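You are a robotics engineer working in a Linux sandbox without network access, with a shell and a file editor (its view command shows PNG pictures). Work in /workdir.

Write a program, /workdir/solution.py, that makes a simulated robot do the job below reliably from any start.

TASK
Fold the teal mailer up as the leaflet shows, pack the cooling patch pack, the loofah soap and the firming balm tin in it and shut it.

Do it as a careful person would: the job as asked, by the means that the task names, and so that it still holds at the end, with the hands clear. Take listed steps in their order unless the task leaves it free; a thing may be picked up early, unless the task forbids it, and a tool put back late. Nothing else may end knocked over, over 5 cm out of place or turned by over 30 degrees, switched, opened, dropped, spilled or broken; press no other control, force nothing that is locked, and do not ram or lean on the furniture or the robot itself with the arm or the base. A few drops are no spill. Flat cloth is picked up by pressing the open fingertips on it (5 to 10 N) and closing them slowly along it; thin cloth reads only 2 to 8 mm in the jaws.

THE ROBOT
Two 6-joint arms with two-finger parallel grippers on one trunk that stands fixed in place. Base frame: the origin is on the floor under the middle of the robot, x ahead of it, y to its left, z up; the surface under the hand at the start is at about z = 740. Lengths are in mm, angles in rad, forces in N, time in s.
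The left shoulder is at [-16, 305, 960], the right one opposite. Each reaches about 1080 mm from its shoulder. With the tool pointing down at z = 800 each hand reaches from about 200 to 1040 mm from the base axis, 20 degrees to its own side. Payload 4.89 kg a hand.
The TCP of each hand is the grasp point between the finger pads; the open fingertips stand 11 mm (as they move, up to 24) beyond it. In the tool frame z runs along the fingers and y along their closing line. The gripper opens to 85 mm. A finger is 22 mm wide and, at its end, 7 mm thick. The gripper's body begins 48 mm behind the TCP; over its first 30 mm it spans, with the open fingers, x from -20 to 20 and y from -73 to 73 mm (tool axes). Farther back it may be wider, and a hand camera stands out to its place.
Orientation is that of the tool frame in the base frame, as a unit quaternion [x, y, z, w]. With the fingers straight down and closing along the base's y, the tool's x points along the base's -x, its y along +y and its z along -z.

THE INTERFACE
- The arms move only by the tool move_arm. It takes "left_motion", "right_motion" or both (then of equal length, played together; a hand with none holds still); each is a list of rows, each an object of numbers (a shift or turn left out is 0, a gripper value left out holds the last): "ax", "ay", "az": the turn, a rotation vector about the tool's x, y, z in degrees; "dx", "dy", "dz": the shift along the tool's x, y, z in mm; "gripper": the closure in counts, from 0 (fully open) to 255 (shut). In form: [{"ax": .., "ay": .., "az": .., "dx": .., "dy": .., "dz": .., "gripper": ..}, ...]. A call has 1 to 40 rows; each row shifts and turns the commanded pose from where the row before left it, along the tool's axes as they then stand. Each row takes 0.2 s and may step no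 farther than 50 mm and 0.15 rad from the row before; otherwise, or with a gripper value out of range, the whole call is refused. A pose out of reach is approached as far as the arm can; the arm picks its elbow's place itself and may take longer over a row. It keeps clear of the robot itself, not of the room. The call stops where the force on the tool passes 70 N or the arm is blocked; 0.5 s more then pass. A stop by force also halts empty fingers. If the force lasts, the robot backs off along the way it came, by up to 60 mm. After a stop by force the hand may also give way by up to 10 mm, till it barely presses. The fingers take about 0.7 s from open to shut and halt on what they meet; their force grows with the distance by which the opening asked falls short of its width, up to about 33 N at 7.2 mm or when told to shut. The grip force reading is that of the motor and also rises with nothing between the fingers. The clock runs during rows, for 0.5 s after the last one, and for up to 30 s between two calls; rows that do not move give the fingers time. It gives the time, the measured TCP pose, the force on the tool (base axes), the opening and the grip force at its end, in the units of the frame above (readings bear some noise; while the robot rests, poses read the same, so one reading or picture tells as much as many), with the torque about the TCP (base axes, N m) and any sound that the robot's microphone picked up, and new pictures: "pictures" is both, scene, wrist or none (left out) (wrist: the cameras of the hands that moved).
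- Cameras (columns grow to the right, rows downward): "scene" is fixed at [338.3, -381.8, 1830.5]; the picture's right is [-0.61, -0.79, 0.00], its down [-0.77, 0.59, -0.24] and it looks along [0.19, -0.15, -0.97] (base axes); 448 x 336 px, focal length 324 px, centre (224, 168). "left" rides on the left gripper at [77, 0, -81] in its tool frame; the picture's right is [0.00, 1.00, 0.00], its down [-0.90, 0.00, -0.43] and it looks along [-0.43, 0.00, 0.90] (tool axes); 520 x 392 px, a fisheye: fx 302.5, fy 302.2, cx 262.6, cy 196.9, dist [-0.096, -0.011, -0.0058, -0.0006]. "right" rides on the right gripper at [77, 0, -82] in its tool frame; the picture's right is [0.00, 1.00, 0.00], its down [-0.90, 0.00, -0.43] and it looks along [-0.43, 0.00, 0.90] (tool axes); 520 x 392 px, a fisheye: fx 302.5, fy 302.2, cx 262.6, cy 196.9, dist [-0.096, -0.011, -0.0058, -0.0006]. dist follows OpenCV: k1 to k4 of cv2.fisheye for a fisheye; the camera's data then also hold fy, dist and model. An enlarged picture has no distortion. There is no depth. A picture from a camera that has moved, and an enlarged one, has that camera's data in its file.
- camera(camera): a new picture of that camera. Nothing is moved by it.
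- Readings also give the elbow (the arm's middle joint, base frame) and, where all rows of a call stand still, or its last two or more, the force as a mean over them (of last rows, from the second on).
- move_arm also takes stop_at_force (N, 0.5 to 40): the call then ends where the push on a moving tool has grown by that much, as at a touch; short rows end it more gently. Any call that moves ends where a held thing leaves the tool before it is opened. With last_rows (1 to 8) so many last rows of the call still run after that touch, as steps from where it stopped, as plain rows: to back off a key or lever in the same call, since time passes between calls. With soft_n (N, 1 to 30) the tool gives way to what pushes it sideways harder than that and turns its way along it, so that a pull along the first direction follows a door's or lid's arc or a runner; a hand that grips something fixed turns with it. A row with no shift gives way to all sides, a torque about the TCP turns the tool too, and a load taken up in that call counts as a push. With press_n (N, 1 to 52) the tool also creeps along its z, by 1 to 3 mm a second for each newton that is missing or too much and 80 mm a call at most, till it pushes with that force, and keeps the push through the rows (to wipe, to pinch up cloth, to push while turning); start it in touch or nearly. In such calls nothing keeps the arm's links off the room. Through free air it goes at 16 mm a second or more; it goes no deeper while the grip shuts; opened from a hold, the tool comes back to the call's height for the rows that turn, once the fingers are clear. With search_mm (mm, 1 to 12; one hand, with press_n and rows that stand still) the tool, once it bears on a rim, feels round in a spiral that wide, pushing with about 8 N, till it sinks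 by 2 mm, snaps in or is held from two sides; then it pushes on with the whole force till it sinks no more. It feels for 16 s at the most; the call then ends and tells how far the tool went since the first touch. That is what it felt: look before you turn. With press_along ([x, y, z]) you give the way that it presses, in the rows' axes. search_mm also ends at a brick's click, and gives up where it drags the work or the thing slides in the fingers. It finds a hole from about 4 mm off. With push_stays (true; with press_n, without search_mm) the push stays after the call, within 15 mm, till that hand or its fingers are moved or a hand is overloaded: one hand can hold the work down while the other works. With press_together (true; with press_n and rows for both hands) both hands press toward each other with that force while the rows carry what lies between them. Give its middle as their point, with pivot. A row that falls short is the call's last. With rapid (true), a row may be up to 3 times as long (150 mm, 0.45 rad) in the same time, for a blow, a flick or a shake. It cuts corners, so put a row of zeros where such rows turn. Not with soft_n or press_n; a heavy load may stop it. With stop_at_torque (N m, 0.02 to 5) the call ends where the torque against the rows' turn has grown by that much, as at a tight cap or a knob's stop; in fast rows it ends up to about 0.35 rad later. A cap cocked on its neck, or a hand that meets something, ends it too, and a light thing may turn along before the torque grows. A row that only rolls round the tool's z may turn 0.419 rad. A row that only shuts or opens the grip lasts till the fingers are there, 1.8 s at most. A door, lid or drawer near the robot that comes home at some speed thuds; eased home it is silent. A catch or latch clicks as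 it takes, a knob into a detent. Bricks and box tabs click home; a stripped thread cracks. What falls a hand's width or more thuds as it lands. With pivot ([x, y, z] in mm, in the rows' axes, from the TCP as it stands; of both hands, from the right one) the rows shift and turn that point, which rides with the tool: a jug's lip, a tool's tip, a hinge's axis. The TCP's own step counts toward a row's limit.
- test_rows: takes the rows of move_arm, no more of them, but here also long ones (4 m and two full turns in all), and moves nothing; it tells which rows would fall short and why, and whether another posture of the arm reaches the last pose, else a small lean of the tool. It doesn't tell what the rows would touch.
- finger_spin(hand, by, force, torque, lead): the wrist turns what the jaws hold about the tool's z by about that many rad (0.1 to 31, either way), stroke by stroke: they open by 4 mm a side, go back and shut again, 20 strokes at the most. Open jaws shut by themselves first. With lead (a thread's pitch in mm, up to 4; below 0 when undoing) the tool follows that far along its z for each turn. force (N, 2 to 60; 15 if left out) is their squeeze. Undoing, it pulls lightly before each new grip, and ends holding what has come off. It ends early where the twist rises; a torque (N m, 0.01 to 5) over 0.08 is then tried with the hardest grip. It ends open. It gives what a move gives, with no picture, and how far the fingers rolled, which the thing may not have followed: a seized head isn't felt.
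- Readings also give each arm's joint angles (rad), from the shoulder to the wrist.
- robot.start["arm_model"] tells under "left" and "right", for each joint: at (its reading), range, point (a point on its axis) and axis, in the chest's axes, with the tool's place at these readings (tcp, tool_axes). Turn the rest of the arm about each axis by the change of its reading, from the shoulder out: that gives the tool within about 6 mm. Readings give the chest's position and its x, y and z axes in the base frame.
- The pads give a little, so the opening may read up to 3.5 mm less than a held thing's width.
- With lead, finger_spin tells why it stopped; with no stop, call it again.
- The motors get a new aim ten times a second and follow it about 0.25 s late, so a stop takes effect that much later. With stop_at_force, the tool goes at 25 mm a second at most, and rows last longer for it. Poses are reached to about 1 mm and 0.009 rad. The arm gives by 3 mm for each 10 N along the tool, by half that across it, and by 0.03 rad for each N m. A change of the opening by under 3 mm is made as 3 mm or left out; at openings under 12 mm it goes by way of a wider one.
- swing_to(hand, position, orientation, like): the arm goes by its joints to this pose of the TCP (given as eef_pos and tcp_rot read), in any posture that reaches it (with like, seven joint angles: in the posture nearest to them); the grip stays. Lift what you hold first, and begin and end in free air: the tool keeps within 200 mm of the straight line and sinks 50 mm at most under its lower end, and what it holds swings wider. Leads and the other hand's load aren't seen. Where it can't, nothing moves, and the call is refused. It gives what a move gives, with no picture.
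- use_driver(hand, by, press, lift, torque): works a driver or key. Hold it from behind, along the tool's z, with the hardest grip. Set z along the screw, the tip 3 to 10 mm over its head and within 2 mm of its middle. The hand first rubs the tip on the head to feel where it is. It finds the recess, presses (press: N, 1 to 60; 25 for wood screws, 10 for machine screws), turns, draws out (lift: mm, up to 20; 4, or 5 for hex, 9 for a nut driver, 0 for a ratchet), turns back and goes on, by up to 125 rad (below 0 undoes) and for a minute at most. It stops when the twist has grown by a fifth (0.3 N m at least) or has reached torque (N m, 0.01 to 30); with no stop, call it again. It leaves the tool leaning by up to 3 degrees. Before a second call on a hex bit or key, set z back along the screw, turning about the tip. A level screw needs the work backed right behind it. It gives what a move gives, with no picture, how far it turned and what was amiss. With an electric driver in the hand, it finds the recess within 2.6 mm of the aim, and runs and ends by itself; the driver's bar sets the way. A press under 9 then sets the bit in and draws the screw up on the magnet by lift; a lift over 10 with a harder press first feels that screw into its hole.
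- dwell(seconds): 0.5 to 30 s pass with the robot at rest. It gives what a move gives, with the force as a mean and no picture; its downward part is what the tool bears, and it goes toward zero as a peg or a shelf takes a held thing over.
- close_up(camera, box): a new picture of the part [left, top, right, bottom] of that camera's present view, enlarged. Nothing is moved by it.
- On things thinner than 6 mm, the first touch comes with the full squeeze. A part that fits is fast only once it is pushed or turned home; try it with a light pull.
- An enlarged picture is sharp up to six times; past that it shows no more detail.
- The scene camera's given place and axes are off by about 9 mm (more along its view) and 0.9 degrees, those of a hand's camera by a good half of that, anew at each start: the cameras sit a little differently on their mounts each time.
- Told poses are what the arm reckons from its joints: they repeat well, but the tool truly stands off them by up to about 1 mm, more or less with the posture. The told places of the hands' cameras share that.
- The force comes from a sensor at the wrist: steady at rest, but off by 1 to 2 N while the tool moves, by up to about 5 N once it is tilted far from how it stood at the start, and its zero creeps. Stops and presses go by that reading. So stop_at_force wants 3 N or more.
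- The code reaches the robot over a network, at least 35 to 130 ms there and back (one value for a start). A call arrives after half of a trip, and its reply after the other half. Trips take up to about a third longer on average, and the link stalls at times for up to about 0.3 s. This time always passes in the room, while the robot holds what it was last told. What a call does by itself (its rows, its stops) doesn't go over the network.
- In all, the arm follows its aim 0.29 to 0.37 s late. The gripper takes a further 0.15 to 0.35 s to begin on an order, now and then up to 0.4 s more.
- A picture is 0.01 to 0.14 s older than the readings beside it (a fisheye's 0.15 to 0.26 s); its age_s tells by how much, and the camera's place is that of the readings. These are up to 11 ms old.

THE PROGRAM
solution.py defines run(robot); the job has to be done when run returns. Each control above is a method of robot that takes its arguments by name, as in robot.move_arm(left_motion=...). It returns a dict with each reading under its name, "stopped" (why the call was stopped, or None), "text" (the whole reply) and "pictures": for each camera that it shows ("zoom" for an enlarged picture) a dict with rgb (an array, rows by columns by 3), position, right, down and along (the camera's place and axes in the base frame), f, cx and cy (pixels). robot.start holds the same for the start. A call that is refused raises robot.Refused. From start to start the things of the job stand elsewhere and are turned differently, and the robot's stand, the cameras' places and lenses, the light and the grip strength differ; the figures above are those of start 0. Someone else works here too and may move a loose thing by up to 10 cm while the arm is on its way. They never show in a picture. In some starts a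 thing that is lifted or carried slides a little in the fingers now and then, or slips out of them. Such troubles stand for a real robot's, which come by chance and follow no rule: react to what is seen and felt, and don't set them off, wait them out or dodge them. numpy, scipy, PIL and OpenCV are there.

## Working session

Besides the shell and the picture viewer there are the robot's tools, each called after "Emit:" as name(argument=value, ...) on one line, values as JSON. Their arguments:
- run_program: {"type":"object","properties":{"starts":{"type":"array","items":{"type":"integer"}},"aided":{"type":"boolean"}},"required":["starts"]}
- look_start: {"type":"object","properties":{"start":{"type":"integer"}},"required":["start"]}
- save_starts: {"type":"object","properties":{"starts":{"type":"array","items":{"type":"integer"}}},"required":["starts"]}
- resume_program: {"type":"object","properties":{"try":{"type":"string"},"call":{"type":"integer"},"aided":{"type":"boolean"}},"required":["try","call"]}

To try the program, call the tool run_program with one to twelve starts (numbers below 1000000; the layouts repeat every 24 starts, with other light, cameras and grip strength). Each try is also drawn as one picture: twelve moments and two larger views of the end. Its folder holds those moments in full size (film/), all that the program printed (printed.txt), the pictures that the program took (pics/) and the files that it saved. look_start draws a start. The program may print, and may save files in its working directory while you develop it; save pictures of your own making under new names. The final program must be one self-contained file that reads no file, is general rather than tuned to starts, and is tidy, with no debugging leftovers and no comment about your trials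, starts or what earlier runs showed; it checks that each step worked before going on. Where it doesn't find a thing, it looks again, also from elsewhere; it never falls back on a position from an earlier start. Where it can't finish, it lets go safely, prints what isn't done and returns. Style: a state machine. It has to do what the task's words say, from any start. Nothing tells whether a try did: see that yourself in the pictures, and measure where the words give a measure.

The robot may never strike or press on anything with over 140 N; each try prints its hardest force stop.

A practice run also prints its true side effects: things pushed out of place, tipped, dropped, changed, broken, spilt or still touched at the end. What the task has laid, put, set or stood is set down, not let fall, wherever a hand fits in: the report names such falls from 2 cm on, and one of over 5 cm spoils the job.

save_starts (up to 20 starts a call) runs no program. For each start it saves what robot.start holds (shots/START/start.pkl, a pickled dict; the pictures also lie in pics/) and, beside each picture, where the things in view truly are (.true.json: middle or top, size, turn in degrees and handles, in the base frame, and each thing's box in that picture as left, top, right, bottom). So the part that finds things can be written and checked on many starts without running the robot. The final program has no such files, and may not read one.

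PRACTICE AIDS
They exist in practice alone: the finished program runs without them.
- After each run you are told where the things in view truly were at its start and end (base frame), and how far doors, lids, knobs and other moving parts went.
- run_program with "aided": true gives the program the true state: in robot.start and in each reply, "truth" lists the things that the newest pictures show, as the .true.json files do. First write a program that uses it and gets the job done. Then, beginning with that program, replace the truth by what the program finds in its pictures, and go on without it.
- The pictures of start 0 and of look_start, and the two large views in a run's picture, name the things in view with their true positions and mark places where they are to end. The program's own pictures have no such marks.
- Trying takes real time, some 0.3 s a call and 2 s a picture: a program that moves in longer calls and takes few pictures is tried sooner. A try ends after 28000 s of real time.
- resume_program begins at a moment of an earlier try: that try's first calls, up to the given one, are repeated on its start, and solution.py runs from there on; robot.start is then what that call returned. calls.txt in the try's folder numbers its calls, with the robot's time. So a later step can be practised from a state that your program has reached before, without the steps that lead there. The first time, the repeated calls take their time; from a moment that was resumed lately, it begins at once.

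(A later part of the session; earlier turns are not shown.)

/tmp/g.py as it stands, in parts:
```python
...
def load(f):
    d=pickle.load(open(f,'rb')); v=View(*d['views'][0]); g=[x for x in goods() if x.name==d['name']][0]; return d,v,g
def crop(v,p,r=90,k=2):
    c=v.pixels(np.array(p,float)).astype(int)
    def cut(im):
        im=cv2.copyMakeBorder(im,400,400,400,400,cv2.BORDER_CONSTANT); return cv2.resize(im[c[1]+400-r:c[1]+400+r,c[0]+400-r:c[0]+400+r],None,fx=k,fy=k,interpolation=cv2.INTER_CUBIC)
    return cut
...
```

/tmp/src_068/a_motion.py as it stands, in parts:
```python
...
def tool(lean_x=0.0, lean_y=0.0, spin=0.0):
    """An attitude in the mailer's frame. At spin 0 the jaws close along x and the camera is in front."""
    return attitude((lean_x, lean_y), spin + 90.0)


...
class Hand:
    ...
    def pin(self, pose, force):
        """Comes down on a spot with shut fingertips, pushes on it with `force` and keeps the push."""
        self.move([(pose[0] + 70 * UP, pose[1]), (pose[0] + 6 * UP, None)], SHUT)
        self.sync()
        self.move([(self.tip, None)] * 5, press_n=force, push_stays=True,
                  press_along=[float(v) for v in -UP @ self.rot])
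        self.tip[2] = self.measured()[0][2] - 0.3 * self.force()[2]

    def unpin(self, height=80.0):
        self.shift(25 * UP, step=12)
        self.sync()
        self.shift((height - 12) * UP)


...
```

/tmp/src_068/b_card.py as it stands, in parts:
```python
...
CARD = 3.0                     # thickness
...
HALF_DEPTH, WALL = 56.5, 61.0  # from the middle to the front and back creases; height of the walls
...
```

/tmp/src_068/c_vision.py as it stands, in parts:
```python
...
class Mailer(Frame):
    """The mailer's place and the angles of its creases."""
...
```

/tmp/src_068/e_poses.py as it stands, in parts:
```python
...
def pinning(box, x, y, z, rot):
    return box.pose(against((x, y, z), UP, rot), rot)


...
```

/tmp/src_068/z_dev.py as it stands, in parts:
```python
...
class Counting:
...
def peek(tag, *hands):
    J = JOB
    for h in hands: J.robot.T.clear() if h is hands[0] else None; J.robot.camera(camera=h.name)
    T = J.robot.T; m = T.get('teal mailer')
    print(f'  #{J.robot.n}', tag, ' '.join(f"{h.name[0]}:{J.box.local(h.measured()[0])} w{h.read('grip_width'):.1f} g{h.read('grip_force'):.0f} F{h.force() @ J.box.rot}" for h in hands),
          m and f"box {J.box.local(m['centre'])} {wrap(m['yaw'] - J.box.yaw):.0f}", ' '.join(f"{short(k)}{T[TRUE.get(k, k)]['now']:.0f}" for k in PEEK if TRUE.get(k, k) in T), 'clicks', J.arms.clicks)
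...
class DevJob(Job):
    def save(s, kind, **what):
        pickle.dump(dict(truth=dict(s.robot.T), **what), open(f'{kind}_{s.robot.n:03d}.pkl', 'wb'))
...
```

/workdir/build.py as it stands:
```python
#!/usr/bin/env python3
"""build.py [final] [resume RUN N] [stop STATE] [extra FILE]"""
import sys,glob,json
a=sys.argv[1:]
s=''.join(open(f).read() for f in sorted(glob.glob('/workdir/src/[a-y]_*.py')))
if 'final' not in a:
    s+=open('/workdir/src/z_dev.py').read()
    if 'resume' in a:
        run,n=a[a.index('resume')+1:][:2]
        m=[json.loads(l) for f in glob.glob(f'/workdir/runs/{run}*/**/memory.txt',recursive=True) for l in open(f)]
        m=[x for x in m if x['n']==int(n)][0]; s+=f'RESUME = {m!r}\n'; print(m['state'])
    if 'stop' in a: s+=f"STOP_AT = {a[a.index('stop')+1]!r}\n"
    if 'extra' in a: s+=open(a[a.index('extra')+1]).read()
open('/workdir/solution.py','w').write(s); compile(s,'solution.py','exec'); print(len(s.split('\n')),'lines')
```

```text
truly, parts that move: teal mailer left inner wall turns from 90 (shut) to 0 (open) degrees: 0 at the start, 0 to 108.6 on the way, 86.6 at the end; teal mailer left wall top turns from 90 (shut) to 0 (open) degrees: 0 at the start, 0 to 99.2 on the way, 92.8 at the end; teal mailer left outer wall turns from 90 (shut) to 0 (open) degrees: -0 at the start, -0 to 90.4 on the way, 89.6 at the end; teal mailer left front ear turns from 90 (shut) to 0 (open) degrees: -0 at the start, -11.2 to 140.9 on the way, 89.5 at the end; teal mailer left back ear turns from 90 (shut) to 0 (open) degrees: 0 at the start, -11 to 134.8 on the way, 89.5 at the end; teal mailer right front ear turns from 90 (shut) to 0 (open) degrees: -0 at the start, -11.2 to 142.9 on the way, 89.5 at the end; teal mailer right inner wall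 turns from 90 (shut) to 0 (open) degrees: 0 at the start, 0 to 120.8 on the way, 87.6 at the end; teal mailer right wall top turns from 90 (shut) to 0 (open) degrees: 0 at the start, -0.5 to 92.9 on the way, 91.7 at the end
The mailer is folded, packed and shut.

start 135: the program ran to its end; ended at 793 s after 345 calls; force stops 0; side effects: none; picture: runs/068_start135/film.png
truly, at the start (base frame, mm): teal mailer middle [589.0, -471.0, 741.0], turned 60.0 degrees; cooling patch pack middle [565.0, -60.0, 749.0], turned 27.0 degrees; teal mailer inside top [586.0, -469.0, 743.0], turned 60.0 degrees; loofah soap middle [780.0, -309.0, 750.0], turned 60.0 degrees; firming balm tin middle [681.0, -840.0, 749.0], turned -39.0 degrees; teal mailer left lid wing middle [387.0, -474.0, 741.0], turned to 0.0 degrees (shut 90.0, open 0.0); teal mailer left back ear middle [457.0, -527.0, 741.0], turned to 0.0 degrees (shut 90.0, open 0.0); teal mailer lid middle [440.0, -384.0, 741.0], turned to -0.0 degrees (shut 90.0, open 0.0); teal mailer back wall middle [514.0, -427.0, 741.0], turned to -0.0 degrees (shut 90.0, open 0.0); teal mailer tuck flap middle [370.0, -343.0, 741.0], turned to -0.0 degrees (shut 90.0, open 0.0); teal mailer left outer wall middle [527.0, -578.0, 741.0], turned to -0.0 degrees (shut 90.0, open 0.0); teal mailer left wall top middle [509.0, -607.0, 741.0], turned to 0.0 degrees (shut 90.0, open 0.0); teal mailer right lid wing middle [492.0, -293.0, 741.0], turned to 0.0 degrees (shut 90.0, open 0.0); teal mailer left inner wall middle [493.0, -636.0, 741.0], turned to 0.0 degrees (shut 90.0, open 0.0); teal mailer right back ear middle [573.0, -329.0, 741.0], turned to 0.0 degrees (shut 90.0, open 0.0); teal mailer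 left front ear middle [605.0, -614.0, 741.0], turned to -0.0 degrees (shut 90.0, open 0.0)
truly, at the end (base frame, mm): teal mailer left wall top middle [533.0, 64.0, 802.0], turned to 93.3 degrees (shut 90.0, open 0.0); teal mailer right wall top middle [531.0, -116.0, 802.0], turned to 92.7 degrees (shut 90.0, open 0.0); teal mailer left lid wing middle [534.0, 56.0, 778.0], turned to 89.5 degrees (shut 90.0, open 0.0); teal mailer right lid wing middle [532.0, -108.0, 778.0], turned to 89.1 degrees (shut 90.0, open 0.0); teal mailer left outer wall middle [533.0, 67.0, 772.0], turned to 89.6 degrees (shut 90.0, open 0.0); teal mailer right outer wall middle [531.0, -120.0, 772.0], turned to 89.6 degrees (shut 90.0, open 0.0); teal mailer left inner wall middle [533.0, 60.0, 772.0], turned to 86.0 degrees (shut 90.0, open 0.0); teal mailer right inner wall middle [531.0, -112.0, 772.0], turned to 86.7 degrees (shut 90.0, open 0.0); teal mailer lid middle [532.0, -26.0, 800.0], turned to 91.3 degrees (shut 90.0, open 0.0); teal mailer front wall middle [475.0, -25.0, 772.0], turned to 89.3 degrees (shut 90.0, open 0.0); teal mailer tuck flap middle [478.0, -25.0, 771.0], turned to 88.3 degrees (shut 90.0, open 0.0); teal mailer back wall middle [588.0, -27.0, 772.0], turned to 91.1 degrees (shut 90.0, open 0.0)
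truly, parts that move: teal mailer left lid wing turns from 90 (shut) to 0 (open) degrees: 0 at the start, -1.5 to 155.4 on the way, 89.5 at the end; teal mailer left back ear turns from 90 (shut) to 0 (open) degrees: 0 at the start, -11.2 to 136.9 on the way, 89.5 at the end; teal mailer lid turns from 90 (shut) to 0 (open) degrees: -0 at the start, -10.1 to 91.3 on the way, 91.3 at the end; teal mailer back wall turns from 90 (shut) to 0 (open) degrees: -0 at the start, -0.4 to 141.5 on the way, 91.1 at the end; teal mailer tuck flap turns from 90 (shut) to 0 (open) degrees: -0 at the start, -0 to 112 on the way, 88.3 at the end; teal mailer left outer wall turns from 90 (shut) to 0 (open) degrees: -0 at the start, -0 to 90.4 on the way, 89.6 at the end; teal mailer left wall top turns from 90 (shut) to 0 (open) degrees: 0 at the start, 0 to 98.6 on the way, 93.3 at the end; teal mailer right lid wing turns from 90 (shut) to 0 (open) degrees: 0 at the start, -0.5 to 157.7 on the way, 89.1 at the end
Setback while trying to slide the blank to the table's edge: the fingertip caught on something
The mailer is folded, packed and shut.

start 136: the program ran to its end; ended at 854 s after 367 calls; force stops 0; side effects: none; picture: runs/068_start136/film.png
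truly, at the start (base frame, mm): teal mailer middle [422.0, -469.0, 741.0], turned -105.0 degrees; cooling patch pack middle [651.0, -184.0, 749.0], turned 11.0 degrees; teal mailer inside top [426.0, -470.0, 743.0], turned -105.0 degrees; loofah soap middle [595.0, -306.0, 750.0], turned 142.0 degrees; firming balm tin middle [567.0, -816.0, 749.0], turned -162.0 degrees; teal mailer right outer wall middle [390.0, -589.0, 741.0], turned to -0.0 degrees (shut 90.0, open 0.0); teal mailer right back ear middle [475.0, -602.0, 741.0], turned to 0.0 degrees (shut 90.0, open 0.0); teal mailer right wall top middle [381.0, -621.0, 741.0], turned to 0.0 degrees (shut 90.0, open 0.0); teal mailer back wall middle [507.0, -492.0, 741.0], turned to -0.0 degrees (shut 90.0, open 0.0); teal mailer right front ear middle [310.0, -557.0, 741.0], turned to -0.0 degrees (shut 90.0, open 0.0); teal mailer front wall middle [339.0, -446.0, 741.0], turned to 0.0 degrees (shut 90.0, open 0.0); teal mailer right inner wall middle [372.0, -654.0, 741.0], turned to 0.0 degrees (shut 90.0, open 0.0); teal mailer right lid wing middle [562.0, -615.0, 741.0], turned to 0.0 degrees (shut 90.0, open 0.0); teal mailer lid middle [589.0, -514.0, 741.0], turned to -0.0 degrees (shut 90.0, open 0.0); teal mailer left outer wall middle [455.0, -349.0, 741.0], turned to -0.0 degrees (shut 90.0, open 0.0); teal mailer left back ear middle [535.0, -381.0, 741.0], turned to 0.0 degrees (shut 90.0, open 0.0)
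truly, at the end (base frame, mm): teal mailer left wall top middle [533.0, 14.0, 802.0], turned to 92.8 degrees (shut 90.0, open 0.0); teal mailer right wall top middle [529.0, -167.0, 803.0], turned to 90.4 degrees (shut 90.0, open 0.0); teal mailer left lid wing middle [533.0, 5.0, 778.0], turned to 90.6 degrees (shut 90.0, open 0.0); teal mailer right lid wing middle [530.0, -159.0, 778.0], turned to 89.0 degrees (shut 90.0, open 0.0); teal mailer left outer wall middle [533.0, 17.0, 772.0], turned to 89.6 degrees (shut 90.0, open 0.0); teal mailer left inner wall middle [533.0, 10.0, 772.0], turned to 86.5 degrees (shut 90.0, open 0.0); teal mailer right outer wall middle [529.0, -170.0, 772.0], turned to 89.5 degrees (shut 90.0, open 0.0); teal mailer right inner wall middle [529.0, -163.0, 772.0], turned to 89.0 degrees (shut 90.0, open 0.0); teal mailer lid middle [531.0, -77.0, 800.0], turned to 91.3 degrees (shut 90.0, open 0.0); teal mailer front wall middle [474.0, -75.0, 772.0], turned to 89.3 degrees (shut 90.0, open 0.0); teal mailer tuck flap middle [477.0, -76.0, 771.0], turned to 88.3 degrees (shut 90.0, open 0.0); teal mailer back wall middle [587.0, -78.0, 772.0], turned to 91.1 degrees (shut 90.0, open 0.0); wiring chart middle [866.0, -170.0, 873.0], turned 90.0 degrees
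truly, parts that move: teal mailer right outer wall turns from 90 (shut) to 0 (open) degrees: -0 at the start, -0 to 90.4 on the way, 89.5 at the end; teal mailer right back ear turns from 90 (shut) to 0 (open) degrees: 0 at the start, -11.2 to 138.7 on the way, 89.5 at the end; teal mailer right wall top turns from 90 (shut) to 0 (open) degrees: 0 at the start, -0.5 to 91.4 on the way, 90.4 at the end; teal mailer back wall turns from 90 (shut) to 0 (open) degrees: -0 at the start, -0.5 to 141.5 on the way, 91.1 at the end; teal mailer right front ear turns from 90 (shut) to 0 (open) degrees: -0 at the start, -11.8 to 137 on the way, 89.5 at the end; teal mailer front wall turns from 90 (shut) to 0 (open) degrees: 0 at the start, -3.4 to 140.6 on the way, 89.3 at the end; teal mailer right inner wall turns from 90 (shut) to 0 (open) degrees: 0 at the start, 0 to 119.6 on the way, 89 at the end; teal mailer right lid wing turns from 90 (shut) to 0 (open) degrees: 0 at the start, 0 to 159.8 on the way, 89 at the end
Setback while trying to slide the blank to the table's edge: the fingertip caught on something
Setback while trying to slide the blank to the table's edge: the fingertip caught on something
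The mailer is folded, packed and shut.

start 137: the program ran to its end; ended at 795 s after 344 calls; force stops 0; side effects: none; picture: runs/068_start137/film.png
truly, at the start (base frame, mm): teal mailer middle [784.0, 70.0, 741.0], turned -131.0 degrees; cooling patch pack middle [743.0, 294.0, 749.0], turned -175.0 degrees; teal mailer inside top [787.0, 67.0, 743.0], turned -131.0 degrees; loofah soap middle [602.0, 255.0, 750.0], turned 46.0 degrees; firming balm tin middle [1016.0, -178.0, 749.0], turned 106.0 degrees; teal mailer right inner wall middle [659.0, -75.0, 741.0], turned to -0.0 degrees (shut 90.0, open 0.0); teal mailer left front ear middle [794.0, 213.0, 741.0], turned to -0.0 degrees (shut 90.0, open 0.0); teal mailer front wall middle [718.0, 126.0, 741.0], turned to 0.0 degrees (shut 90.0, open 0.0); wiring chart middle [874.0, 492.0, 873.0], turned 135.0 degrees; teal mailer right wall top middle [681.0, -50.0, 741.0], turned to -0.0 degrees (shut 90.0, open 0.0); teal mailer right outer wall middle [703.0, -24.0, 741.0], turned to -0.0 degrees (shut 90.0, open 0.0); teal mailer right front ear middle [644.0, 39.0, 741.0], turned to -0.0 degrees (shut 90.0, open 0.0); teal mailer right back ear middle [774.0, -73.0, 741.0], turned to 0.0 degrees (shut 90.0, open 0.0); teal mailer left outer wall middle [865.0, 164.0, 741.0], turned to -0.0 degrees (shut 90.0, open 0.0); teal mailer left wall top middle [887.0, 189.0, 741.0], turned to 0.0 degrees (shut 90.0, open 0.0); teal mailer left inner wall middle [908.0, 215.0, 741.0], turned to 0.0 degrees (shut 90.0, open 0.0)
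truly, at the end (base frame, mm): teal mailer right wall top middle [708.0, 19.0, 803.0], turned to 82.1 degrees (shut 90.0, open 0.0); teal mailer left wall top middle [644.0, 188.0, 802.0], turned to 92.8 degrees (shut 90.0, open 0.0); teal mailer left lid wing middle [647.0, 181.0, 778.0], turned to 89.0 degrees (shut 90.0, open 0.0); teal mailer right lid wing middle [705.0, 27.0, 778.0], turned to 90.0 degrees (shut 90.0, open 0.0); teal mailer left outer wall middle [643.0, 191.0, 772.0], turned to 89.6 degrees (shut 90.0, open 0.0); teal mailer right inner wall middle [706.0, 22.0, 773.0], turned to 97.2 degrees (shut 90.0, open 0.0); teal mailer right outer wall middle [709.0, 16.0, 772.0], turned to 89.6 degrees (shut 90.0, open 0.0); teal mailer left inner wall middle [645.0, 184.0, 772.0], turned to 86.5 degrees (shut 90.0, open 0.0); teal mailer lid middle [676.0, 103.0, 800.0], turned to 91.3 degrees (shut 90.0, open 0.0); teal mailer front wall middle [622.0, 83.0, 772.0], turned to 89.3 degrees (shut 90.0, open 0.0); teal mailer tuck flap middle [625.0, 84.0, 771.0], turned to 88.3 degrees (shut 90.0, open 0.0); teal mailer back wall middle [728.0, 123.0, 772.0], turned to 91.1 degrees (shut 90.0, open 0.0); wiring chart middle [874.0, 492.0, 873.0], turned 135.0 degrees
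truly, parts that move: teal mailer right inner wall turns from 90 (shut) to 0 (open) degrees: -0 at the start, -0 to 114.9 on the way, 97.2 at the end; teal mailer left front ear turns from 90 (shut) to 0 (open) degrees: -0 at the start, -9.9 to 140.5 on the way, 89.5 at the end; teal mailer front wall turns from 90 (shut) to 0 (open) degrees: 0 at the start, -3.1 to 139.7 on the way, 89.3 at the end; teal mailer right wall top turns from 90 (shut) to 0 (open) degrees: -0 at the start, -0.5 to 82.9 on the way, 82.1 at the end; teal mailer right outer wall turns from 90 (shut) to 0 (open) degrees: -0 at the start, -0 to 90.4 on the way, 89.6 at the end; teal mailer right front ear turns from 90 (shut) to 0 (open) degrees: -0 at the start, -9.9 to 140 on the way, 89.5 at the end; teal mailer right back ear turns from 90 (shut) to 0 (open) degrees: 0 at the start, -14.6 to 137.2 on the way, 89.5 at the end; teal mailer left outer wall turns from 90 (shut) to 0 (open) degrees: -0 at the start, -0 to 90.4 on the way, 89.6 at the end
The mailer is folded, packed and shut.

start 138: the program ran to its end; ended at 821 s after 348 calls; force stops 0; side effects: none; picture: runs/068_start138/film.png
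truly, at the start (base frame, mm): teal mailer middle [585.0, -526.0, 741.0], turned 70.0 degrees; cooling patch pack middle [519.0, -245.0, 749.0], turned -15.0 degrees; teal mailer inside top [581.0, -525.0, 743.0], turned 70.0 degrees; loofah soap middle [531.0, -136.0, 750.0], turned -62.0 degrees; firming balm tin middle [437.0, -781.0, 749.0], turned -175.0 degrees; teal mailer tuck flap middle [347.0, -438.0, 741.0], turned to -0.0 degrees (shut 90.0, open 0.0); teal mailer lid middle [423.0, -467.0, 741.0], turned to -0.0 degrees (shut 90.0, open 0.0); teal mailer left lid wing middle [387.0, -564.0, 741.0], turned to 0.0 degrees (shut 90.0, open 0.0); teal mailer right lid wing middle [459.0, -368.0, 741.0], turned to 0.0 degrees (shut 90.0, open 0.0); teal mailer back wall middle [503.0, -496.0, 741.0], turned to -0.0 degrees (shut 90.0, open 0.0); teal mailer left back ear middle [465.0, -605.0, 741.0], turned to 0.0 degrees (shut 90.0, open 0.0); teal mailer right back ear middle [545.0, -389.0, 741.0], turned to 0.0 degrees (shut 90.0, open 0.0); teal mailer left outer wall middle [542.0, -643.0, 741.0], turned to -0.0 degrees (shut 90.0, open 0.0); teal mailer right outer wall middle [628.0, -410.0, 741.0], turned to -0.0 degrees (shut 90.0, open 0.0); teal mailer left wall top middle [530.0, -675.0, 741.0], turned to 0.0 degrees (shut 90.0, open 0.0); teal mailer right wall top middle [640.0, -378.0, 741.0], turned to 0.0 degrees (shut 90.0, open 0.0)
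truly, at the end (base frame, mm): teal mailer left wall top middle [533.0, 13.0, 802.0], turned to 93.5 degrees (shut 90.0, open 0.0); teal mailer right wall top middle [528.0, -168.0, 802.0], turned to 93.6 degrees (shut 90.0, open 0.0); teal mailer left lid wing middle [533.0, 5.0, 778.0], turned to 89.5 degrees (shut 90.0, open 0.0); teal mailer right lid wing middle [529.0, -160.0, 778.0], turned to 90.0 degrees (shut 90.0, open 0.0); teal mailer left outer wall middle [533.0, 16.0, 772.0], turned to 89.6 degrees (shut 90.0, open 0.0); teal mailer right outer wall middle [528.0, -171.0, 772.0], turned to 89.6 degrees (shut 90.0, open 0.0); teal mailer left inner wall middle [533.0, 9.0, 772.0], turned to 85.8 degrees (shut 90.0, open 0.0); teal mailer right inner wall middle [528.0, -164.0, 772.0], turned to 85.7 degrees (shut 90.0, open 0.0); teal mailer lid middle [531.0, -78.0, 800.0], turned to 91.3 degrees (shut 90.0, open 0.0); teal mailer front wall middle [474.0, -76.0, 772.0], turned to 89.3 degrees (shut 90.0, open 0.0); teal mailer tuck flap middle [477.0, -76.0, 771.0], turned to 88.2 degrees (shut 90.0, open 0.0); teal mailer back wall middle [586.0, -79.0, 772.0], turned to 91.1 degrees (shut 90.0, open 0.0); wiring chart middle [866.0, -170.0, 873.0], turned 90.0 degrees
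truly, parts that move: teal mailer tuck flap turns from 90 (shut) to 0 (open) degrees: -0 at the start, -0 to 115.9 on the way, 88.2 at the end; teal mailer lid turns from 90 (shut) to 0 (open) degrees: -0 at the start, -10.6 to 91.3 on the way, 91.3 at the end; teal mailer left lid wing turns from 90 (shut) to 0 (open) degrees: 0 at the start, -1.4 to 155.6 on the way, 89.5 at the end; teal mailer right lid wing turns from 90 (shut) to 0 (open) degrees: 0 at the start, -1.9 to 158.7 on the way, 90 at the end; teal mailer back wall turns from 90 (shut) to 0 (open) degrees: -0 at the start, -0.4 to 144.2 on the way, 91.1 at the end; teal mailer left back ear turns from 90 (shut) to 0 (open) degrees: 0 at the start, -17.9 to 136.7 on the way, 89.5 at the end; teal mailer right back ear turns from 90 (shut) to 0 (open) degrees: 0 at the start, -17.9 to 139 on the way, 89.5 at the end; teal mailer left outer wall turns from 90 (shut) to 0 (open) degrees: -0 at the start, -0.3 to 90.4 on the way, 89.6 at the end
The mailer is folded, packed and shut.

start 139: the program ran to its end; ended at 796 s after 342 calls; force stops 0; side effects: none; picture: runs/068_start139/film.png
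truly, at the start (base frame, mm): teal mailer middle [512.0, -515.0, 741.0], turned -66.0 degrees; cooling patch pack middle [452.0, -87.0, 749.0], turned -67.0 degrees; teal mailer inside top [515.0, -514.0, 743.0], turned -66.0 degrees; loofah soap middle [468.0, -189.0, 750.0], turned -172.0 degrees; firming balm tin middle [450.0, -908.0, 749.0], turned 109.0 degrees; teal mailer front wall middle [432.0, -550.0, 741.0], turned to 0.0 degrees (shut 90.0, open 0.0); teal mailer right front ear middle [479.0, -655.0, 741.0], turned to -0.0 degrees (shut 90.0, open 0.0); teal mailer left front ear middle [387.0, -444.0, 741.0], turned to -0.0 degrees (shut 90.0, open 0.0); teal mailer right outer wall middle [561.0, -629.0, 741.0], turned to -0.0 degrees (shut 90.0, open 0.0); teal mailer left outer wall middle [462.0, -402.0, 741.0], turned to -0.0 degrees (shut 90.0, open 0.0); teal mailer right wall top middle [575.0, -660.0, 741.0], turned to 0.0 degrees (shut 90.0, open 0.0); teal mailer back wall middle [592.0, -480.0, 741.0], turned to -0.0 degrees (shut 90.0, open 0.0); teal mailer left wall top middle [448.0, -371.0, 741.0], turned to 0.0 degrees (shut 90.0, open 0.0); teal mailer right back ear middle [636.0, -586.0, 741.0], turned to 0.0 degrees (shut 90.0, open 0.0); teal mailer right inner wall middle [588.0, -690.0, 741.0], turned to 0.0 degrees (shut 90.0, open 0.0); teal mailer left back ear middle [544.0, -376.0, 741.0], turned to 0.0 degrees (shut 90.0, open 0.0)
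truly, at the end (base frame, mm): teal mailer left wall top middle [535.0, 16.0, 802.0], turned to 93.4 degrees (shut 90.0, open 0.0); teal mailer right wall top middle [533.0, -165.0, 802.0], turned to 93.7 degrees (shut 90.0, open 0.0); teal mailer left lid wing middle [536.0, 7.0, 778.0], turned to 89.6 degrees (shut 90.0, open 0.0); teal mailer right lid wing middle [533.0, -156.0, 778.0], turned to 90.6 degrees (shut 90.0, open 0.0); teal mailer left outer wall middle [535.0, 19.0, 772.0], turned to 89.6 degrees (shut 90.0, open 0.0); teal mailer right outer wall middle [532.0, -168.0, 772.0], turned to 89.6 degrees (shut 90.0, open 0.0); teal mailer left inner wall middle [535.0, 12.0, 772.0], turned to 86.0 degrees (shut 90.0, open 0.0); teal mailer right inner wall middle [533.0, -161.0, 772.0], turned to 85.7 degrees (shut 90.0, open 0.0); teal mailer lid middle [534.0, -75.0, 800.0], turned to 91.3 degrees (shut 90.0, open 0.0); teal mailer front wall middle [477.0, -74.0, 772.0], turned to 89.3 degrees (shut 90.0, open 0.0); teal mailer tuck flap middle [480.0, -74.0, 771.0], turned to 88.3 degrees (shut 90.0, open 0.0); teal mailer back wall middle [590.0, -75.0, 772.0], turned to 91.1 degrees (shut 90.0, open 0.0); wiring chart middle [866.0, -170.0, 873.0], turned 90.0 degrees
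truly, parts that move: teal mailer front wall turns from 90 (shut) to 0 (open) degrees: 0 at the start, -3.2 to 141.7 on the way, 89.3 at the end; teal mailer right front ear turns from 90 (shut) to 0 (open) degrees: -0 at the start, -14.2 to 141.4 on the way, 89.5 at the end; teal mailer left front ear turns from 90 (shut) to 0 (open) degrees: -0 at the start, -14.2 to 136.7 on the way, 89.5 at the end; teal mailer right outer wall turns from 90 (shut) to 0 (open) degrees: -0 at the start, -0 to 90.4 on the way, 89.6 at the end; teal mailer left outer wall turns from 90 (shut) to 0 (open) degrees: -0 at the start, -0 to 90.4 on the way, 89.6 at the end; teal mailer right wall top turns from 90 (shut) to 0 (open) degrees: 0 at the start, -0.6 to 95 on the way, 93.7 at the end; teal mailer back wall turns from 90 (shut) to 0 (open) degrees: -0 at the start, -0.4 to 141.5 on the way, 91.1 at the end; teal mailer left wall top turns from 90 (shut) to 0 (open) degrees: 0 at the start, 0 to 99 on the way, 93.4 at the end
Setback while trying to slide the blank to the table's edge: the fingertip caught on something
The mailer is folded, packed and shut.

start 140: the program ran to its end; ended at 755 s after 330 calls; force stops 0; side effects: none; picture: runs/068_start140/film.png
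truly, at the start (base frame, mm): teal mailer middle [708.0, 155.0, 741.0], turned -76.0 degrees; cooling patch pack middle [510.0, 482.0, 749.0], turned 136.0 degrees; teal mailer inside top [712.0, 156.0, 743.0], turned -76.0 degrees; loofah soap middle [578.0, 360.0, 750.0], turned -87.0 degrees; firming balm tin middle [884.0, -3.0, 749.0], turned -6.0 degrees; teal mailer right front ear middle [652.0, 23.0, 741.0], turned to -0.0 degrees (shut 90.0, open 0.0); wiring chart middle [803.0, 634.0, 873.0], turned 135.0 degrees; teal mailer right wall top middle [745.0, 1.0, 741.0], turned to 0.0 degrees (shut 90.0, open 0.0); teal mailer right inner wall middle [753.0, -31.0, 741.0], turned to 0.0 degrees (shut 90.0, open 0.0); teal mailer right outer wall middle [737.0, 34.0, 741.0], turned to -0.0 degrees (shut 90.0, open 0.0); teal mailer front wall middle [623.0, 134.0, 741.0], turned to 0.0 degrees (shut 90.0, open 0.0); teal mailer left inner wall middle [663.0, 340.0, 741.0], turned to 0.0 degrees (shut 90.0, open 0.0); teal mailer left wall top middle [670.0, 308.0, 741.0], turned to 0.0 degrees (shut 90.0, open 0.0); teal mailer right back ear middle [818.0, 63.0, 741.0], turned to 0.0 degrees (shut 90.0, open 0.0); teal mailer left outer wall middle [678.0, 275.0, 741.0], turned to -0.0 degrees (shut 90.0, open 0.0); teal mailer left front ear middle [597.0, 246.0, 741.0], turned to -0.0 degrees (shut 90.0, open 0.0)
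truly, at the end (base frame, mm): teal mailer left wall top middle [704.0, 242.0, 802.0], turned to 93.0 degrees (shut 90.0, open 0.0); teal mailer right wall top middle [741.0, 66.0, 802.0], turned to 93.6 degrees (shut 90.0, open 0.0); teal mailer left lid wing middle [707.0, 234.0, 778.0], turned to 91.1 degrees (shut 90.0, open 0.0); teal mailer right lid wing middle [740.0, 74.0, 778.0], turned to 90.3 degrees (shut 90.0, open 0.0); teal mailer left outer wall middle [704.0, 246.0, 772.0], turned to 89.6 degrees (shut 90.0, open 0.0); teal mailer right outer wall middle [741.0, 62.0, 772.0], turned to 89.6 degrees (shut 90.0, open 0.0); teal mailer left inner wall middle [705.0, 239.0, 772.0], turned to 86.3 degrees (shut 90.0, open 0.0); teal mailer right inner wall middle [740.0, 69.0, 772.0], turned to 85.7 degrees (shut 90.0, open 0.0); teal mailer lid middle [723.0, 154.0, 800.0], turned to 91.4 degrees (shut 90.0, open 0.0); teal mailer front wall middle [667.0, 143.0, 772.0], turned to 89.3 degrees (shut 90.0, open 0.0); teal mailer tuck flap middle [670.0, 143.0, 771.0], turned to 88.1 degrees (shut 90.0, open 0.0); teal mailer back wall middle [777.0, 165.0, 772.0], turned to 90.9 degrees (shut 90.0, open 0.0); wiring chart middle [803.0, 634.0, 873.0], turned 135.0 degrees
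truly, parts that move: teal mailer right front ear turns from 90 (shut) to 0 (open) degrees: -0 at the start, -9 to 140.6 on the way, 89.5 at the end; teal mailer right wall top turns from 90 (shut) to 0 (open) degrees: 0 at the start, -0.6 to 94.9 on the way, 93.6 at the end; teal mailer right inner wall turns from 90 (shut) to 0 (open) degrees: 0 at the start, 0 to 115.9 on the way, 85.7 at the end; teal mailer right outer wall turns from 90 (shut) to 0 (open) degrees: -0 at the start, -0 to 90.4 on the way, 89.6 at the end; teal mailer front wall turns from 90 (shut) to 0 (open) degrees: 0 at the start, -3.1 to 139.2 on the way, 89.3 at the end; teal mailer left inner wall turns from 90 (shut) to 0 (open) degrees: 0 at the start, 0 to 105.5 on the way, 86.3 at the end; teal mailer left wall top turns from 90 (shut) to 0 (open) degrees: 0 at the start, 0 to 98.9 on the way, 93 at the end; teal mailer right back ear turns from 90 (shut) to 0 (open) degrees: 0 at the start, -12.8 to 136.2 on the way, 89.5 at the end
The mailer is folded, packed and shut.

start 141: the program ran to its end; ended at 759 s after 330 calls; force stops 0; side effects: none; picture: runs/068_start141/film.png
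truly, at the start (base frame, mm): teal mailer middle [746.0, -112.0, 741.0], turned -59.0 degrees; cooling patch pack middle [556.0, 95.0, 749.0], turned -152.0 degrees; teal mailer inside top [750.0, -110.0, 743.0], turned -59.0 degrees; loofah soap middle [518.0, 277.0, 750.0], turned -155.0 degrees; firming balm tin middle [971.0, -377.0, 749.0], turned -145.0 degrees; teal mailer left inner wall middle [646.0, 51.0, 741.0], turned to 0.0 degrees (shut 90.0, open 0.0); teal mailer left wall top middle [664.0, 22.0, 741.0], turned to 0.0 degrees (shut 90.0, open 0.0); teal mailer left outer wall middle [681.0, -6.0, 741.0], turned to -0.0 degrees (shut 90.0, open 0.0); teal mailer left back ear middle [759.0, 31.0, 741.0], turned to 0.0 degrees (shut 90.0, open 0.0); wiring chart middle [768.0, 386.0, 873.0], turned 135.0 degrees; teal mailer left front ear middle [613.0, -59.0, 741.0], turned to -0.0 degrees (shut 90.0, open 0.0); teal mailer left lid wing middle [839.0, 67.0, 741.0], turned to 0.0 degrees (shut 90.0, open 0.0); teal mailer front wall middle [672.0, -157.0, 741.0], turned to 0.0 degrees (shut 90.0, open 0.0); teal mailer back wall middle [821.0, -67.0, 741.0], turned to -0.0 degrees (shut 90.0, open 0.0); teal mailer right front ear middle [733.0, -255.0, 741.0], turned to -0.0 degrees (shut 90.0, open 0.0); teal mailer lid middle [893.0, -22.0, 741.0], turned to -0.0 degrees (shut 90.0, open 0.0)
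truly, at the end (base frame, mm): teal mailer left wall top middle [633.0, 17.0, 802.0], turned to 93.4 degrees (shut 90.0, open 0.0); teal mailer right wall top middle [695.0, -152.0, 803.0], turned to 85.8 degrees (shut 90.0, open 0.0); teal mailer left lid wing middle [637.0, 9.0, 778.0], turned to 91.1 degrees (shut 90.0, open 0.0); teal mailer right lid wing middle [692.0, -144.0, 778.0], turned to 90.5 degrees (shut 90.0, open 0.0); teal mailer left outer wall middle [632.0, 20.0, 772.0], turned to 89.6 degrees (shut 90.0, open 0.0); teal mailer left inner wall middle [634.0, 14.0, 772.0], turned to 85.9 degrees (shut 90.0, open 0.0); teal mailer right outer wall middle [696.0, -155.0, 772.0], turned to 89.6 degrees (shut 90.0, open 0.0); teal mailer right inner wall middle [693.0, -149.0, 773.0], turned to 93.5 degrees (shut 90.0, open 0.0); teal mailer lid middle [664.0, -67.0, 800.0], turned to 91.3 degrees (shut 90.0, open 0.0); teal mailer front wall middle [610.0, -87.0, 772.0], turned to 89.3 degrees (shut 90.0, open 0.0); teal mailer tuck flap middle [613.0, -86.0, 771.0], turned to 88.2 degrees (shut 90.0, open 0.0); teal mailer back wall middle [716.0, -48.0, 772.0], turned to 91.0 degrees (shut 90.0, open 0.0); wiring chart middle [768.0, 386.0, 873.0], turned 135.0 degrees
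truly, parts that move: teal mailer left inner wall turns from 90 (shut) to 0 (open) degrees: 0 at the start, 0 to 107.2 on the way, 85.9 at the end; teal mailer left wall top turns from 90 (shut) to 0 (open) degrees: 0 at the start, 0 to 99.2 on the way, 93.4 at the end; teal mailer left outer wall turns from 90 (shut) to 0 (open) degrees: -0 at the start, -0 to 90.4 on the way, 89.6 at the end; teal mailer left back ear turns from 90 (shut) to 0 (open) degrees: 0 at the start, -8.5 to 140.7 on the way, 89.5 at the end; teal mailer left front ear turns from 90 (shut) to 0 (open) degrees: -0 at the start, -13.5 to 134.9 on the way, 89.5 at the end; teal mailer left lid wing turns from 90 (shut) to 0 (open) degrees: 0 at the start, -1.5 to 157.7 on the way, 91.1 at the end; teal mailer front wall turns from 90 (shut) to 0 (open) degrees: 0 at the start, -3.2 to 141.4 on the way, 89.3 at the end; teal mailer back wall turns from 90 (shut) to 0 (open) degrees: -0 at the start, -0.4 to 140.2 on the way, 91 at the end
The mailer is folded, packed and shut.

start 142: the program ran to its end; ended at 769 s after 332 calls; force stops 0; side effects: none; picture: runs/068_start142/film.png
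truly, at the start (base frame, mm): teal mailer middle [718.0, -169.0, 741.0], turned -76.0 degrees; cooling patch pack middle [580.0, 169.0, 749.0], turned -128.0 degrees; teal mailer inside top [722.0, -168.0, 743.0], turned -76.0 degrees; loofah soap middle [531.0, 261.0, 750.0], turned 32.0 degrees; firming balm tin middle [967.0, -461.0, 749.0], turned 41.0 degrees; teal mailer right front ear middle [662.0, -301.0, 741.0], turned to -0.0 degrees (shut 90.0, open 0.0); teal mailer right inner wall middle [764.0, -354.0, 741.0], turned to 0.0 degrees (shut 90.0, open 0.0); teal mailer right wall top middle [756.0, -322.0, 741.0], turned to 0.0 degrees (shut 90.0, open 0.0); teal mailer right outer wall middle [748.0, -289.0, 741.0], turned to -0.0 degrees (shut 90.0, open 0.0); teal mailer front wall middle [634.0, -190.0, 741.0], turned to 0.0 degrees (shut 90.0, open 0.0); teal mailer right back ear middle [829.0, -260.0, 741.0], turned to 0.0 degrees (shut 90.0, open 0.0); teal mailer left inner wall middle [673.0, 17.0, 741.0], turned to 0.0 degrees (shut 90.0, open 0.0); teal mailer back wall middle [803.0, -148.0, 741.0], turned to -0.0 degrees (shut 90.0, open 0.0); wiring chart middle [768.0, 386.0, 873.0], turned 135.0 degrees; teal mailer left front ear middle [608.0, -78.0, 741.0], turned to -0.0 degrees (shut 90.0, open 0.0); teal mailer left wall top middle [680.0, -16.0, 741.0], turned to 0.0 degrees (shut 90.0, open 0.0)
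truly, at the end (base frame, mm): teal mailer left wall top middle [637.0, 12.0, 802.0], turned to 93.7 degrees (shut 90.0, open 0.0); teal mailer right wall top middle [692.0, -160.0, 802.0], turned to 93.5 degrees (shut 90.0, open 0.0); teal mailer left lid wing middle [640.0, 5.0, 778.0], turned to 89.0 degrees (shut 90.0, open 0.0); teal mailer right lid wing middle [690.0, -151.0, 778.0], turned to 91.5 degrees (shut 90.0, open 0.0); teal mailer left outer wall middle [636.0, 15.0, 772.0], turned to 89.6 degrees (shut 90.0, open 0.0); teal mailer right outer wall middle [693.0, -163.0, 772.0], turned to 89.6 degrees (shut 90.0, open 0.0); teal mailer left inner wall middle [638.0, 8.0, 772.0], turned to 85.6 degrees (shut 90.0, open 0.0); teal mailer right inner wall middle [691.0, -156.0, 772.0], turned to 85.8 degrees (shut 90.0, open 0.0); teal mailer lid middle [665.0, -74.0, 800.0], turned to 91.2 degrees (shut 90.0, open 0.0); teal mailer front wall middle [610.0, -92.0, 772.0], turned to 89.2 degrees (shut 90.0, open 0.0); teal mailer tuck flap middle [613.0, -91.0, 771.0], turned to 88.4 degrees (shut 90.0, open 0.0); teal mailer back wall middle [717.0, -57.0, 772.0], turned to 91.2 degrees (shut 90.0, open 0.0); wiring chart middle [768.0, 386.0, 873.0], turned 135.0 degrees
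truly, parts that move: teal mailer right front ear turns from 90 (shut) to 0 (open) degrees: -0 at the start, -11.3 to 142.2 on the way, 89.5 at the end; teal mailer right inner wall turns from 90 (shut) to 0 (open) degrees: 0 at the start, 0 to 115.2 on the way, 85.8 at the end; teal mailer right wall top turns from 90 (shut) to 0 (open) degrees: 0 at the start, -0.6 to 94.9 on the way, 93.5 at the end; teal mailer right outer wall turns from 90 (shut) to 0 (open) degrees: -0 at the start, -0 to 90.4 on the way, 89.6 at the end; teal mailer front wall turns from 90 (shut) to 0 (open) degrees: 0 at the start, -3.3 to 140.3 on the way, 89.2 at the end; teal mailer right back ear turns from 90 (shut) to 0 (open) degrees: 0 at the start, -13.2 to 138.3 on the way, 89.5 at the end; teal mailer left inner wall turns from 90 (shut) to 0 (open) degrees: 0 at the start, 0 to 102.6 on the way, 85.6 at the end; teal mailer back wall turns from 90 (shut) to 0 (open) degrees: -0 at the start, -0.4 to 142.4 on the way, 91.2 at the end
Setback while trying to pack the goods: stopped in row 2 (left hand): the held thing left the tool; the commanded pose is now the measured one
The mailer is folded, packed and shut.

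start 143: the program ran to its end; ended at 847 s after 358 calls; force stops 0; side effects: none; picture: runs/068_start143/film.png
truly, at the start (base frame, mm): teal mailer middle [568.0, -593.0, 741.0], turned 99.0 degrees; cooling patch pack middle [432.0, -248.0, 749.0], turned -3.0 degrees; teal mailer inside top [564.0, -594.0, 743.0], turned 99.0 degrees; loofah soap middle [525.0, -97.0, 750.0], turned 15.0 degrees; firming balm tin middle [482.0, -847.0, 749.0], turned 26.0 degrees; teal mailer right lid wing middle [381.0, -516.0, 741.0], turned to 0.0 degrees (shut 90.0, open 0.0); teal mailer right back ear middle [466.0, -492.0, 741.0], turned to 0.0 degrees (shut 90.0, open 0.0); teal mailer lid middle [397.0, -619.0, 741.0], turned to -0.0 degrees (shut 90.0, open 0.0); teal mailer tuck flap middle [316.0, -631.0, 741.0], turned to -0.0 degrees (shut 90.0, open 0.0); teal mailer back wall middle [481.0, -606.0, 741.0], turned to -0.0 degrees (shut 90.0, open 0.0); teal mailer right outer wall middle [549.0, -471.0, 741.0], turned to -0.0 degrees (shut 90.0, open 0.0); teal mailer right wall top middle [544.0, -437.0, 741.0], turned to 0.0 degrees (shut 90.0, open 0.0); teal mailer right inner wall middle [539.0, -404.0, 741.0], turned to 0.0 degrees (shut 90.0, open 0.0); teal mailer left lid wing middle [412.0, -722.0, 741.0], turned to 0.0 degrees (shut 90.0, open 0.0); teal mailer left back ear middle [500.0, -720.0, 741.0], turned to 0.0 degrees (shut 90.0, open 0.0); teal mailer right front ear middle [635.0, -467.0, 741.0], turned to -0.0 degrees (shut 90.0, open 0.0)
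truly, at the end (base frame, mm): teal mailer left wall top middle [531.0, 9.0, 802.0], turned to 93.7 degrees (shut 90.0, open 0.0); teal mailer right wall top middle [529.0, -171.0, 803.0], turned to 89.4 degrees (shut 90.0, open 0.0); teal mailer left lid wing middle [532.0, 1.0, 778.0], turned to 90.3 degrees (shut 90.0, open 0.0); teal mailer right lid wing middle [530.0, -163.0, 778.0], turned to 90.0 degrees (shut 90.0, open 0.0); teal mailer left outer wall middle [531.0, 13.0, 772.0], turned to 89.6 degrees (shut 90.0, open 0.0); teal mailer left inner wall middle [531.0, 5.0, 772.0], turned to 85.6 degrees (shut 90.0, open 0.0); teal mailer right outer wall middle [529.0, -174.0, 772.0], turned to 89.5 degrees (shut 90.0, open 0.0); teal mailer right inner wall middle [529.0, -167.0, 773.0], turned to 90.0 degrees (shut 90.0, open 0.0); teal mailer lid middle [530.0, -81.0, 800.0], turned to 91.1 degrees (shut 90.0, open 0.0); teal mailer front wall middle [473.0, -80.0, 772.0], turned to 89.3 degrees (shut 90.0, open 0.0); teal mailer tuck flap middle [476.0, -80.0, 771.0], turned to 88.4 degrees (shut 90.0, open 0.0); teal mailer back wall middle [586.0, -82.0, 772.0], turned to 91.1 degrees (shut 90.0, open 0.0); wiring chart middle [866.0, -170.0, 873.0], turned 90.0 degrees
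truly, parts that move: teal mailer right lid wing turns from 90 (shut) to 0 (open) degrees: 0 at the start, -1.9 to 156.5 on the way, 90 at the end; teal mailer right back ear turns from 90 (shut) to 0 (open) degrees: 0 at the start, -14.9 to 138.1 on the way, 89.5 at the end; teal mailer lid turns from 90 (shut) to 0 (open) degrees: -0 at the start, -10.7 to 91.1 on the way, 91.1 at the end; teal mailer tuck flap turns from 90 (shut) to 0 (open) degrees: -0 at the start, -0 to 117 on the way, 88.4 at the end; teal mailer back wall turns from 90 (shut) to 0 (open) degrees: -0 at the start, -0.4 to 143.2 on the way, 91.1 at the end; teal mailer right outer wall turns from 90 (shut) to 0 (open) degrees: -0 at the start, -0 to 90.4 on the way, 89.5 at the end; teal mailer right wall top turns from 90 (shut) to 0 (open) degrees: 0 at the start, -0.5 to 90.1 on the way, 89.4 at the end; teal mailer right inner wall turns from 90 (shut) to 0 (open) degrees: 0 at the start, 0 to 114.9 on the way, 90 at the end
Setback while trying to clear the way for the blank: the fingers met something on their way round the loofah soap
Setback while trying to clear the way for the blank: the loofah soap lies elsewhere now
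The mailer is folded, packed and shut.
```

```bash
cd /workdir; ls runs/068_start137 runs/068_start137/film; ls runs/068_start137/pics | tail -30; cat mont.py; tail -130 runs/068_start137/calls.txt | cut -c1-170 | head -60
```

```text
runs/068_start137:
calls.txt
film
film.png
pics
printed.txt
solution.py

runs/068_start137/film:
00_0s.png
01_25s.png
02_49s.png
03_103s.png
04_136s.png
05_176s.png
06_228s.png
07_295s.png
08_374s.png
09_522s.png
10_646s.png
11_795s.png
293_left.json
293_left.png
306_left.json
306_left.png
313_left.json
313_left.png
317_left.json
317_left.png
329_left.json
329_left.png
331_left.json
331_left.png
332_right.json
332_right.png
344_left.json
344_left.png
345_right.json
345_right.png
357_left.json
357_left.png
358_right.json
358_right.png
373_left.json
373_left.png
374_right.json
374_right.png
389_left.json
389_left.png
390_right.json
390_right.png
import sys,glob
from PIL import Image
def mont(fs,cols=3,out='/tmp/m.png',scale=1.0):
    ims=[Image.open(f).convert('RGB') for f in fs]
    ims=[i.resize((int(i.width*scale),int(i.height*scale))) for i in ims]
    w=max(i.width for i in ims); h=max(i.height for i in ims)
    W=Image.new('RGB',(w*min(cols,len(ims)),h*((len(ims)+cols-1)//cols)))
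    for k,i in enumerate(ims): W.paste(i,((k%cols)*w,(k//cols)*h))
    W.save(out)
if __name__=='__main__':
    mont(sys.argv[3:],int(sys.argv[1]),scale=float(sys.argv[2]))
215 544.1 s move_arm
216 545.4 s move_arm
217 546.5 s move_arm
218 548.8 s move_arm
219 552.3 s move_arm
220 554.0 s move_arm
221 555.3 s move_arm
222 556.4 s move_arm
223 558.5 s move_arm
224 560.8 s move_arm
225 563.1 s move_arm
226 563.2 s camera
227 566.1 s move_arm
228 568.8 s move_arm
229 568.8 s camera
230 570.4 s move_arm
231 572.1 s move_arm
232 574.2 s move_arm
233 575.3 s move_arm
234 579.0 s move_arm
235 581.5 s move_arm
236 583.4 s move_arm
237 586.3 s move_arm
238 588.2 s move_arm
239 589.7 s move_arm
240 591.4 s move_arm
241 591.4 s camera
242 593.3 s move_arm
243 594.6 s move_arm
244 596.3 s move_arm
245 599.0 s move_arm
246 600.1 s move_arm
247 601.8 s move_arm
248 601.9 s camera
249 604.3 s move_arm
250 607.8 s move_arm
251 610.3 s move_arm
252 610.4 s camera
253 612.2 s move_arm
254 613.9 s move_arm
255 616.2 s move_arm
256 617.3 s move_arm
257 619.4 s move_arm
258 622.1 s move_arm
259 623.9 s move_arm
260 626.9 s move_arm
261 629.0 s move_arm
262 630.4 s move_arm
263 632.0 s move_arm
264 632.0 s camera
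265 634.2 s move_arm
266 635.5 s move_arm
267 637.2 s move_arm
268 640.6 s move_arm
269 641.7 s move_arm
270 643.2 s move_arm
271 643.2 s camera
272 645.7 s move_arm
273 647.6 s move_arm
274 647.6 s camera
```

```bash
cd /workdir; cat > inside.py <<'EOF'
"""montage of the last look into the box of each try: inside.py NNN"""
import sys,glob,json,os
from PIL import Image, ImageDraw
ims=[]
for d in sorted(glob.glob(f'/workdir/runs/{sys.argv[1]}_start*')):
    best=None
    for f in sorted(glob.glob(d+'/pics/*.json')):
        j=json.load(open(f)); p=j['position']; a=j['along']
        if abs(p[2]-(760+245*0.9336))<6: best=f
    im=Image.open(best[:-5]+'.png').convert('RGB').crop((110,60,410,330))
    ImageDraw.Draw(im).text((4,4),os.path.basename(d)+' '+os.path.basename(best),fill=(255,0,0)); ims.append(im)
W=Image.new('RGB',(300*4,270*((len(ims)+3)//4)))
for k,i in enumerate(ims): W.paste(i,((k%4)*300,(k//4)*270))
W.save('/tmp/m.png')
EOF
python3 inside.py 068
```

```text
(no output)
```

View /tmp/m.png

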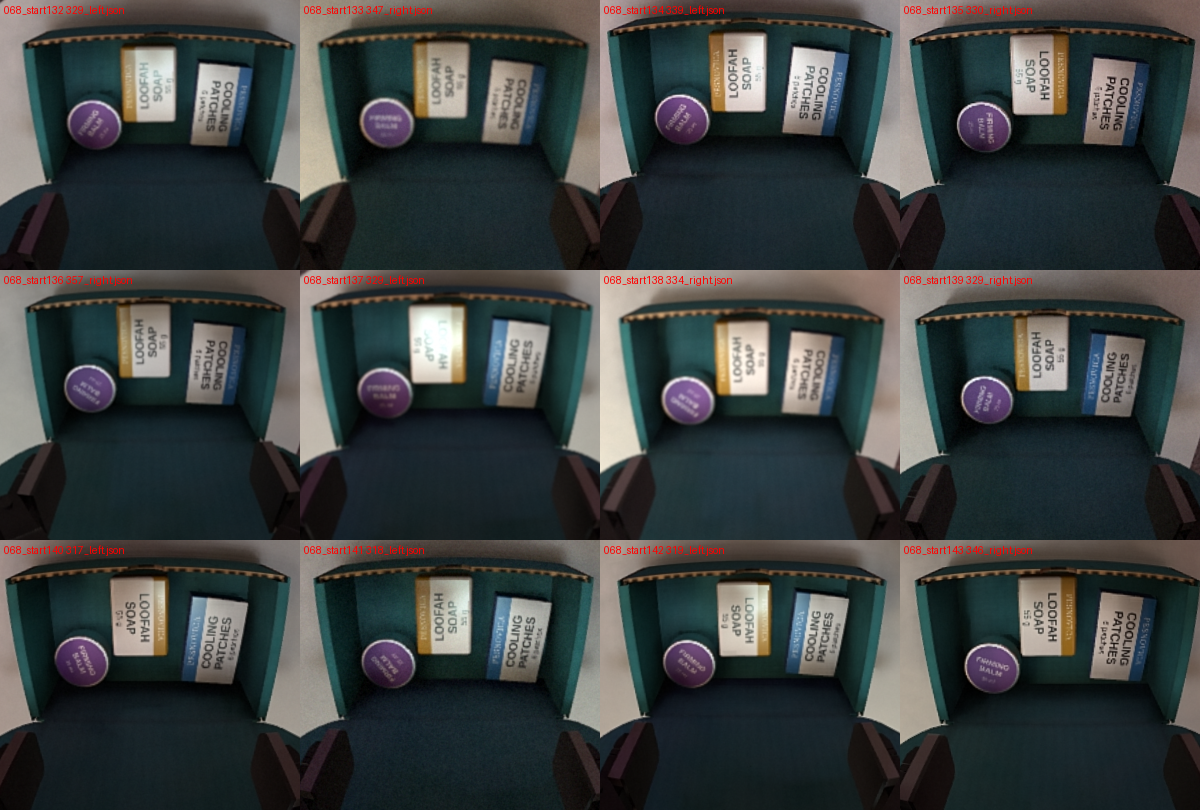

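```bash
cd /workdir; sed -n 205,226p runs/068_start137/calls.txt; head -3 runs/068_start137/calls.txt; grep -n camera runs/068_start133/calls.txt | sed -n 25,50p | tr '\n' ' '
```

```text
205 524.9 s move_arm
206 527.6 s move_arm
207 529.1 s move_arm
208 531.2 s move_arm
209 533.3 s move_arm
210 534.6 s move_arm
211 538.1 s move_arm
212 538.2 s camera
213 538.2 s camera
214 542.4 s move_arm
215 544.1 s move_arm
216 545.4 s move_arm
217 546.5 s move_arm
218 548.8 s move_arm
219 552.3 s move_arm
220 554.0 s move_arm
221 555.3 s move_arm
222 556.4 s move_arm
223 558.5 s move_arm
224 560.8 s move_arm
225 563.1 s move_arm
226 563.2 s camera
1 0.1 s camera
2 0.1 s camera
3 0.2 s camera
116:116 277.3 s camera 117:117 277.4 s camera 131:131 319.4 s camera 132:132 319.5 s camera 141:141 336.5 s camera 142:142 336.6 s camera 157:157 378.2 s camera 158:158 378.3 s camera 173:173 418.5 s camera 174:174 418.6 s camera 202:202 490.4 s camera 203:203 490.5 s camera 228:228 553.0 s camera 229:229 553.1 s camera 242:242 578.5 s camera 245:245 584.5 s camera 257:257 607.7 s camera 264:264 618.4 s camera 267:267 624.4 s camera 279:279 648.2 s camera 286:286 658.3 s camera 289:289 665.0 s camera 301:301 689.2 s camera 303:303 693.6 s camera 304:304 693.7 s camera 315:315 720.6 s camera 
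```

```bash
cd /workdir; cat > /tmp/x2.py <<'EOF'
def run(robot):
    global JOB
    s = JOB = DevJob(Counting(robot))
    s.robot.camera(camera='left'); s.robot.camera(camera='right')
    m = s.robot.T['teal mailer']
    box = s.box = Mailer(m['centre'], m['yaw'])
    hand, other = s.right, s.left
    peek('before', other, hand)
    for force, x in ((25, 87), (33, 87), (42, 87)):
        m = s.robot.T['teal mailer']
        box = s.box = Mailer(m['centre'], m['yaw'])
        hand.pin(pinning(box, x, -5, WALL + CARD, tool(-4, -16)), force)
        peek(f'pinned {force}', other, hand)
        hand.unpin()
        peek('unpinned', other, hand)
EOF
./build.py extra /tmp/x2.py
```

```text
1822 lines
```

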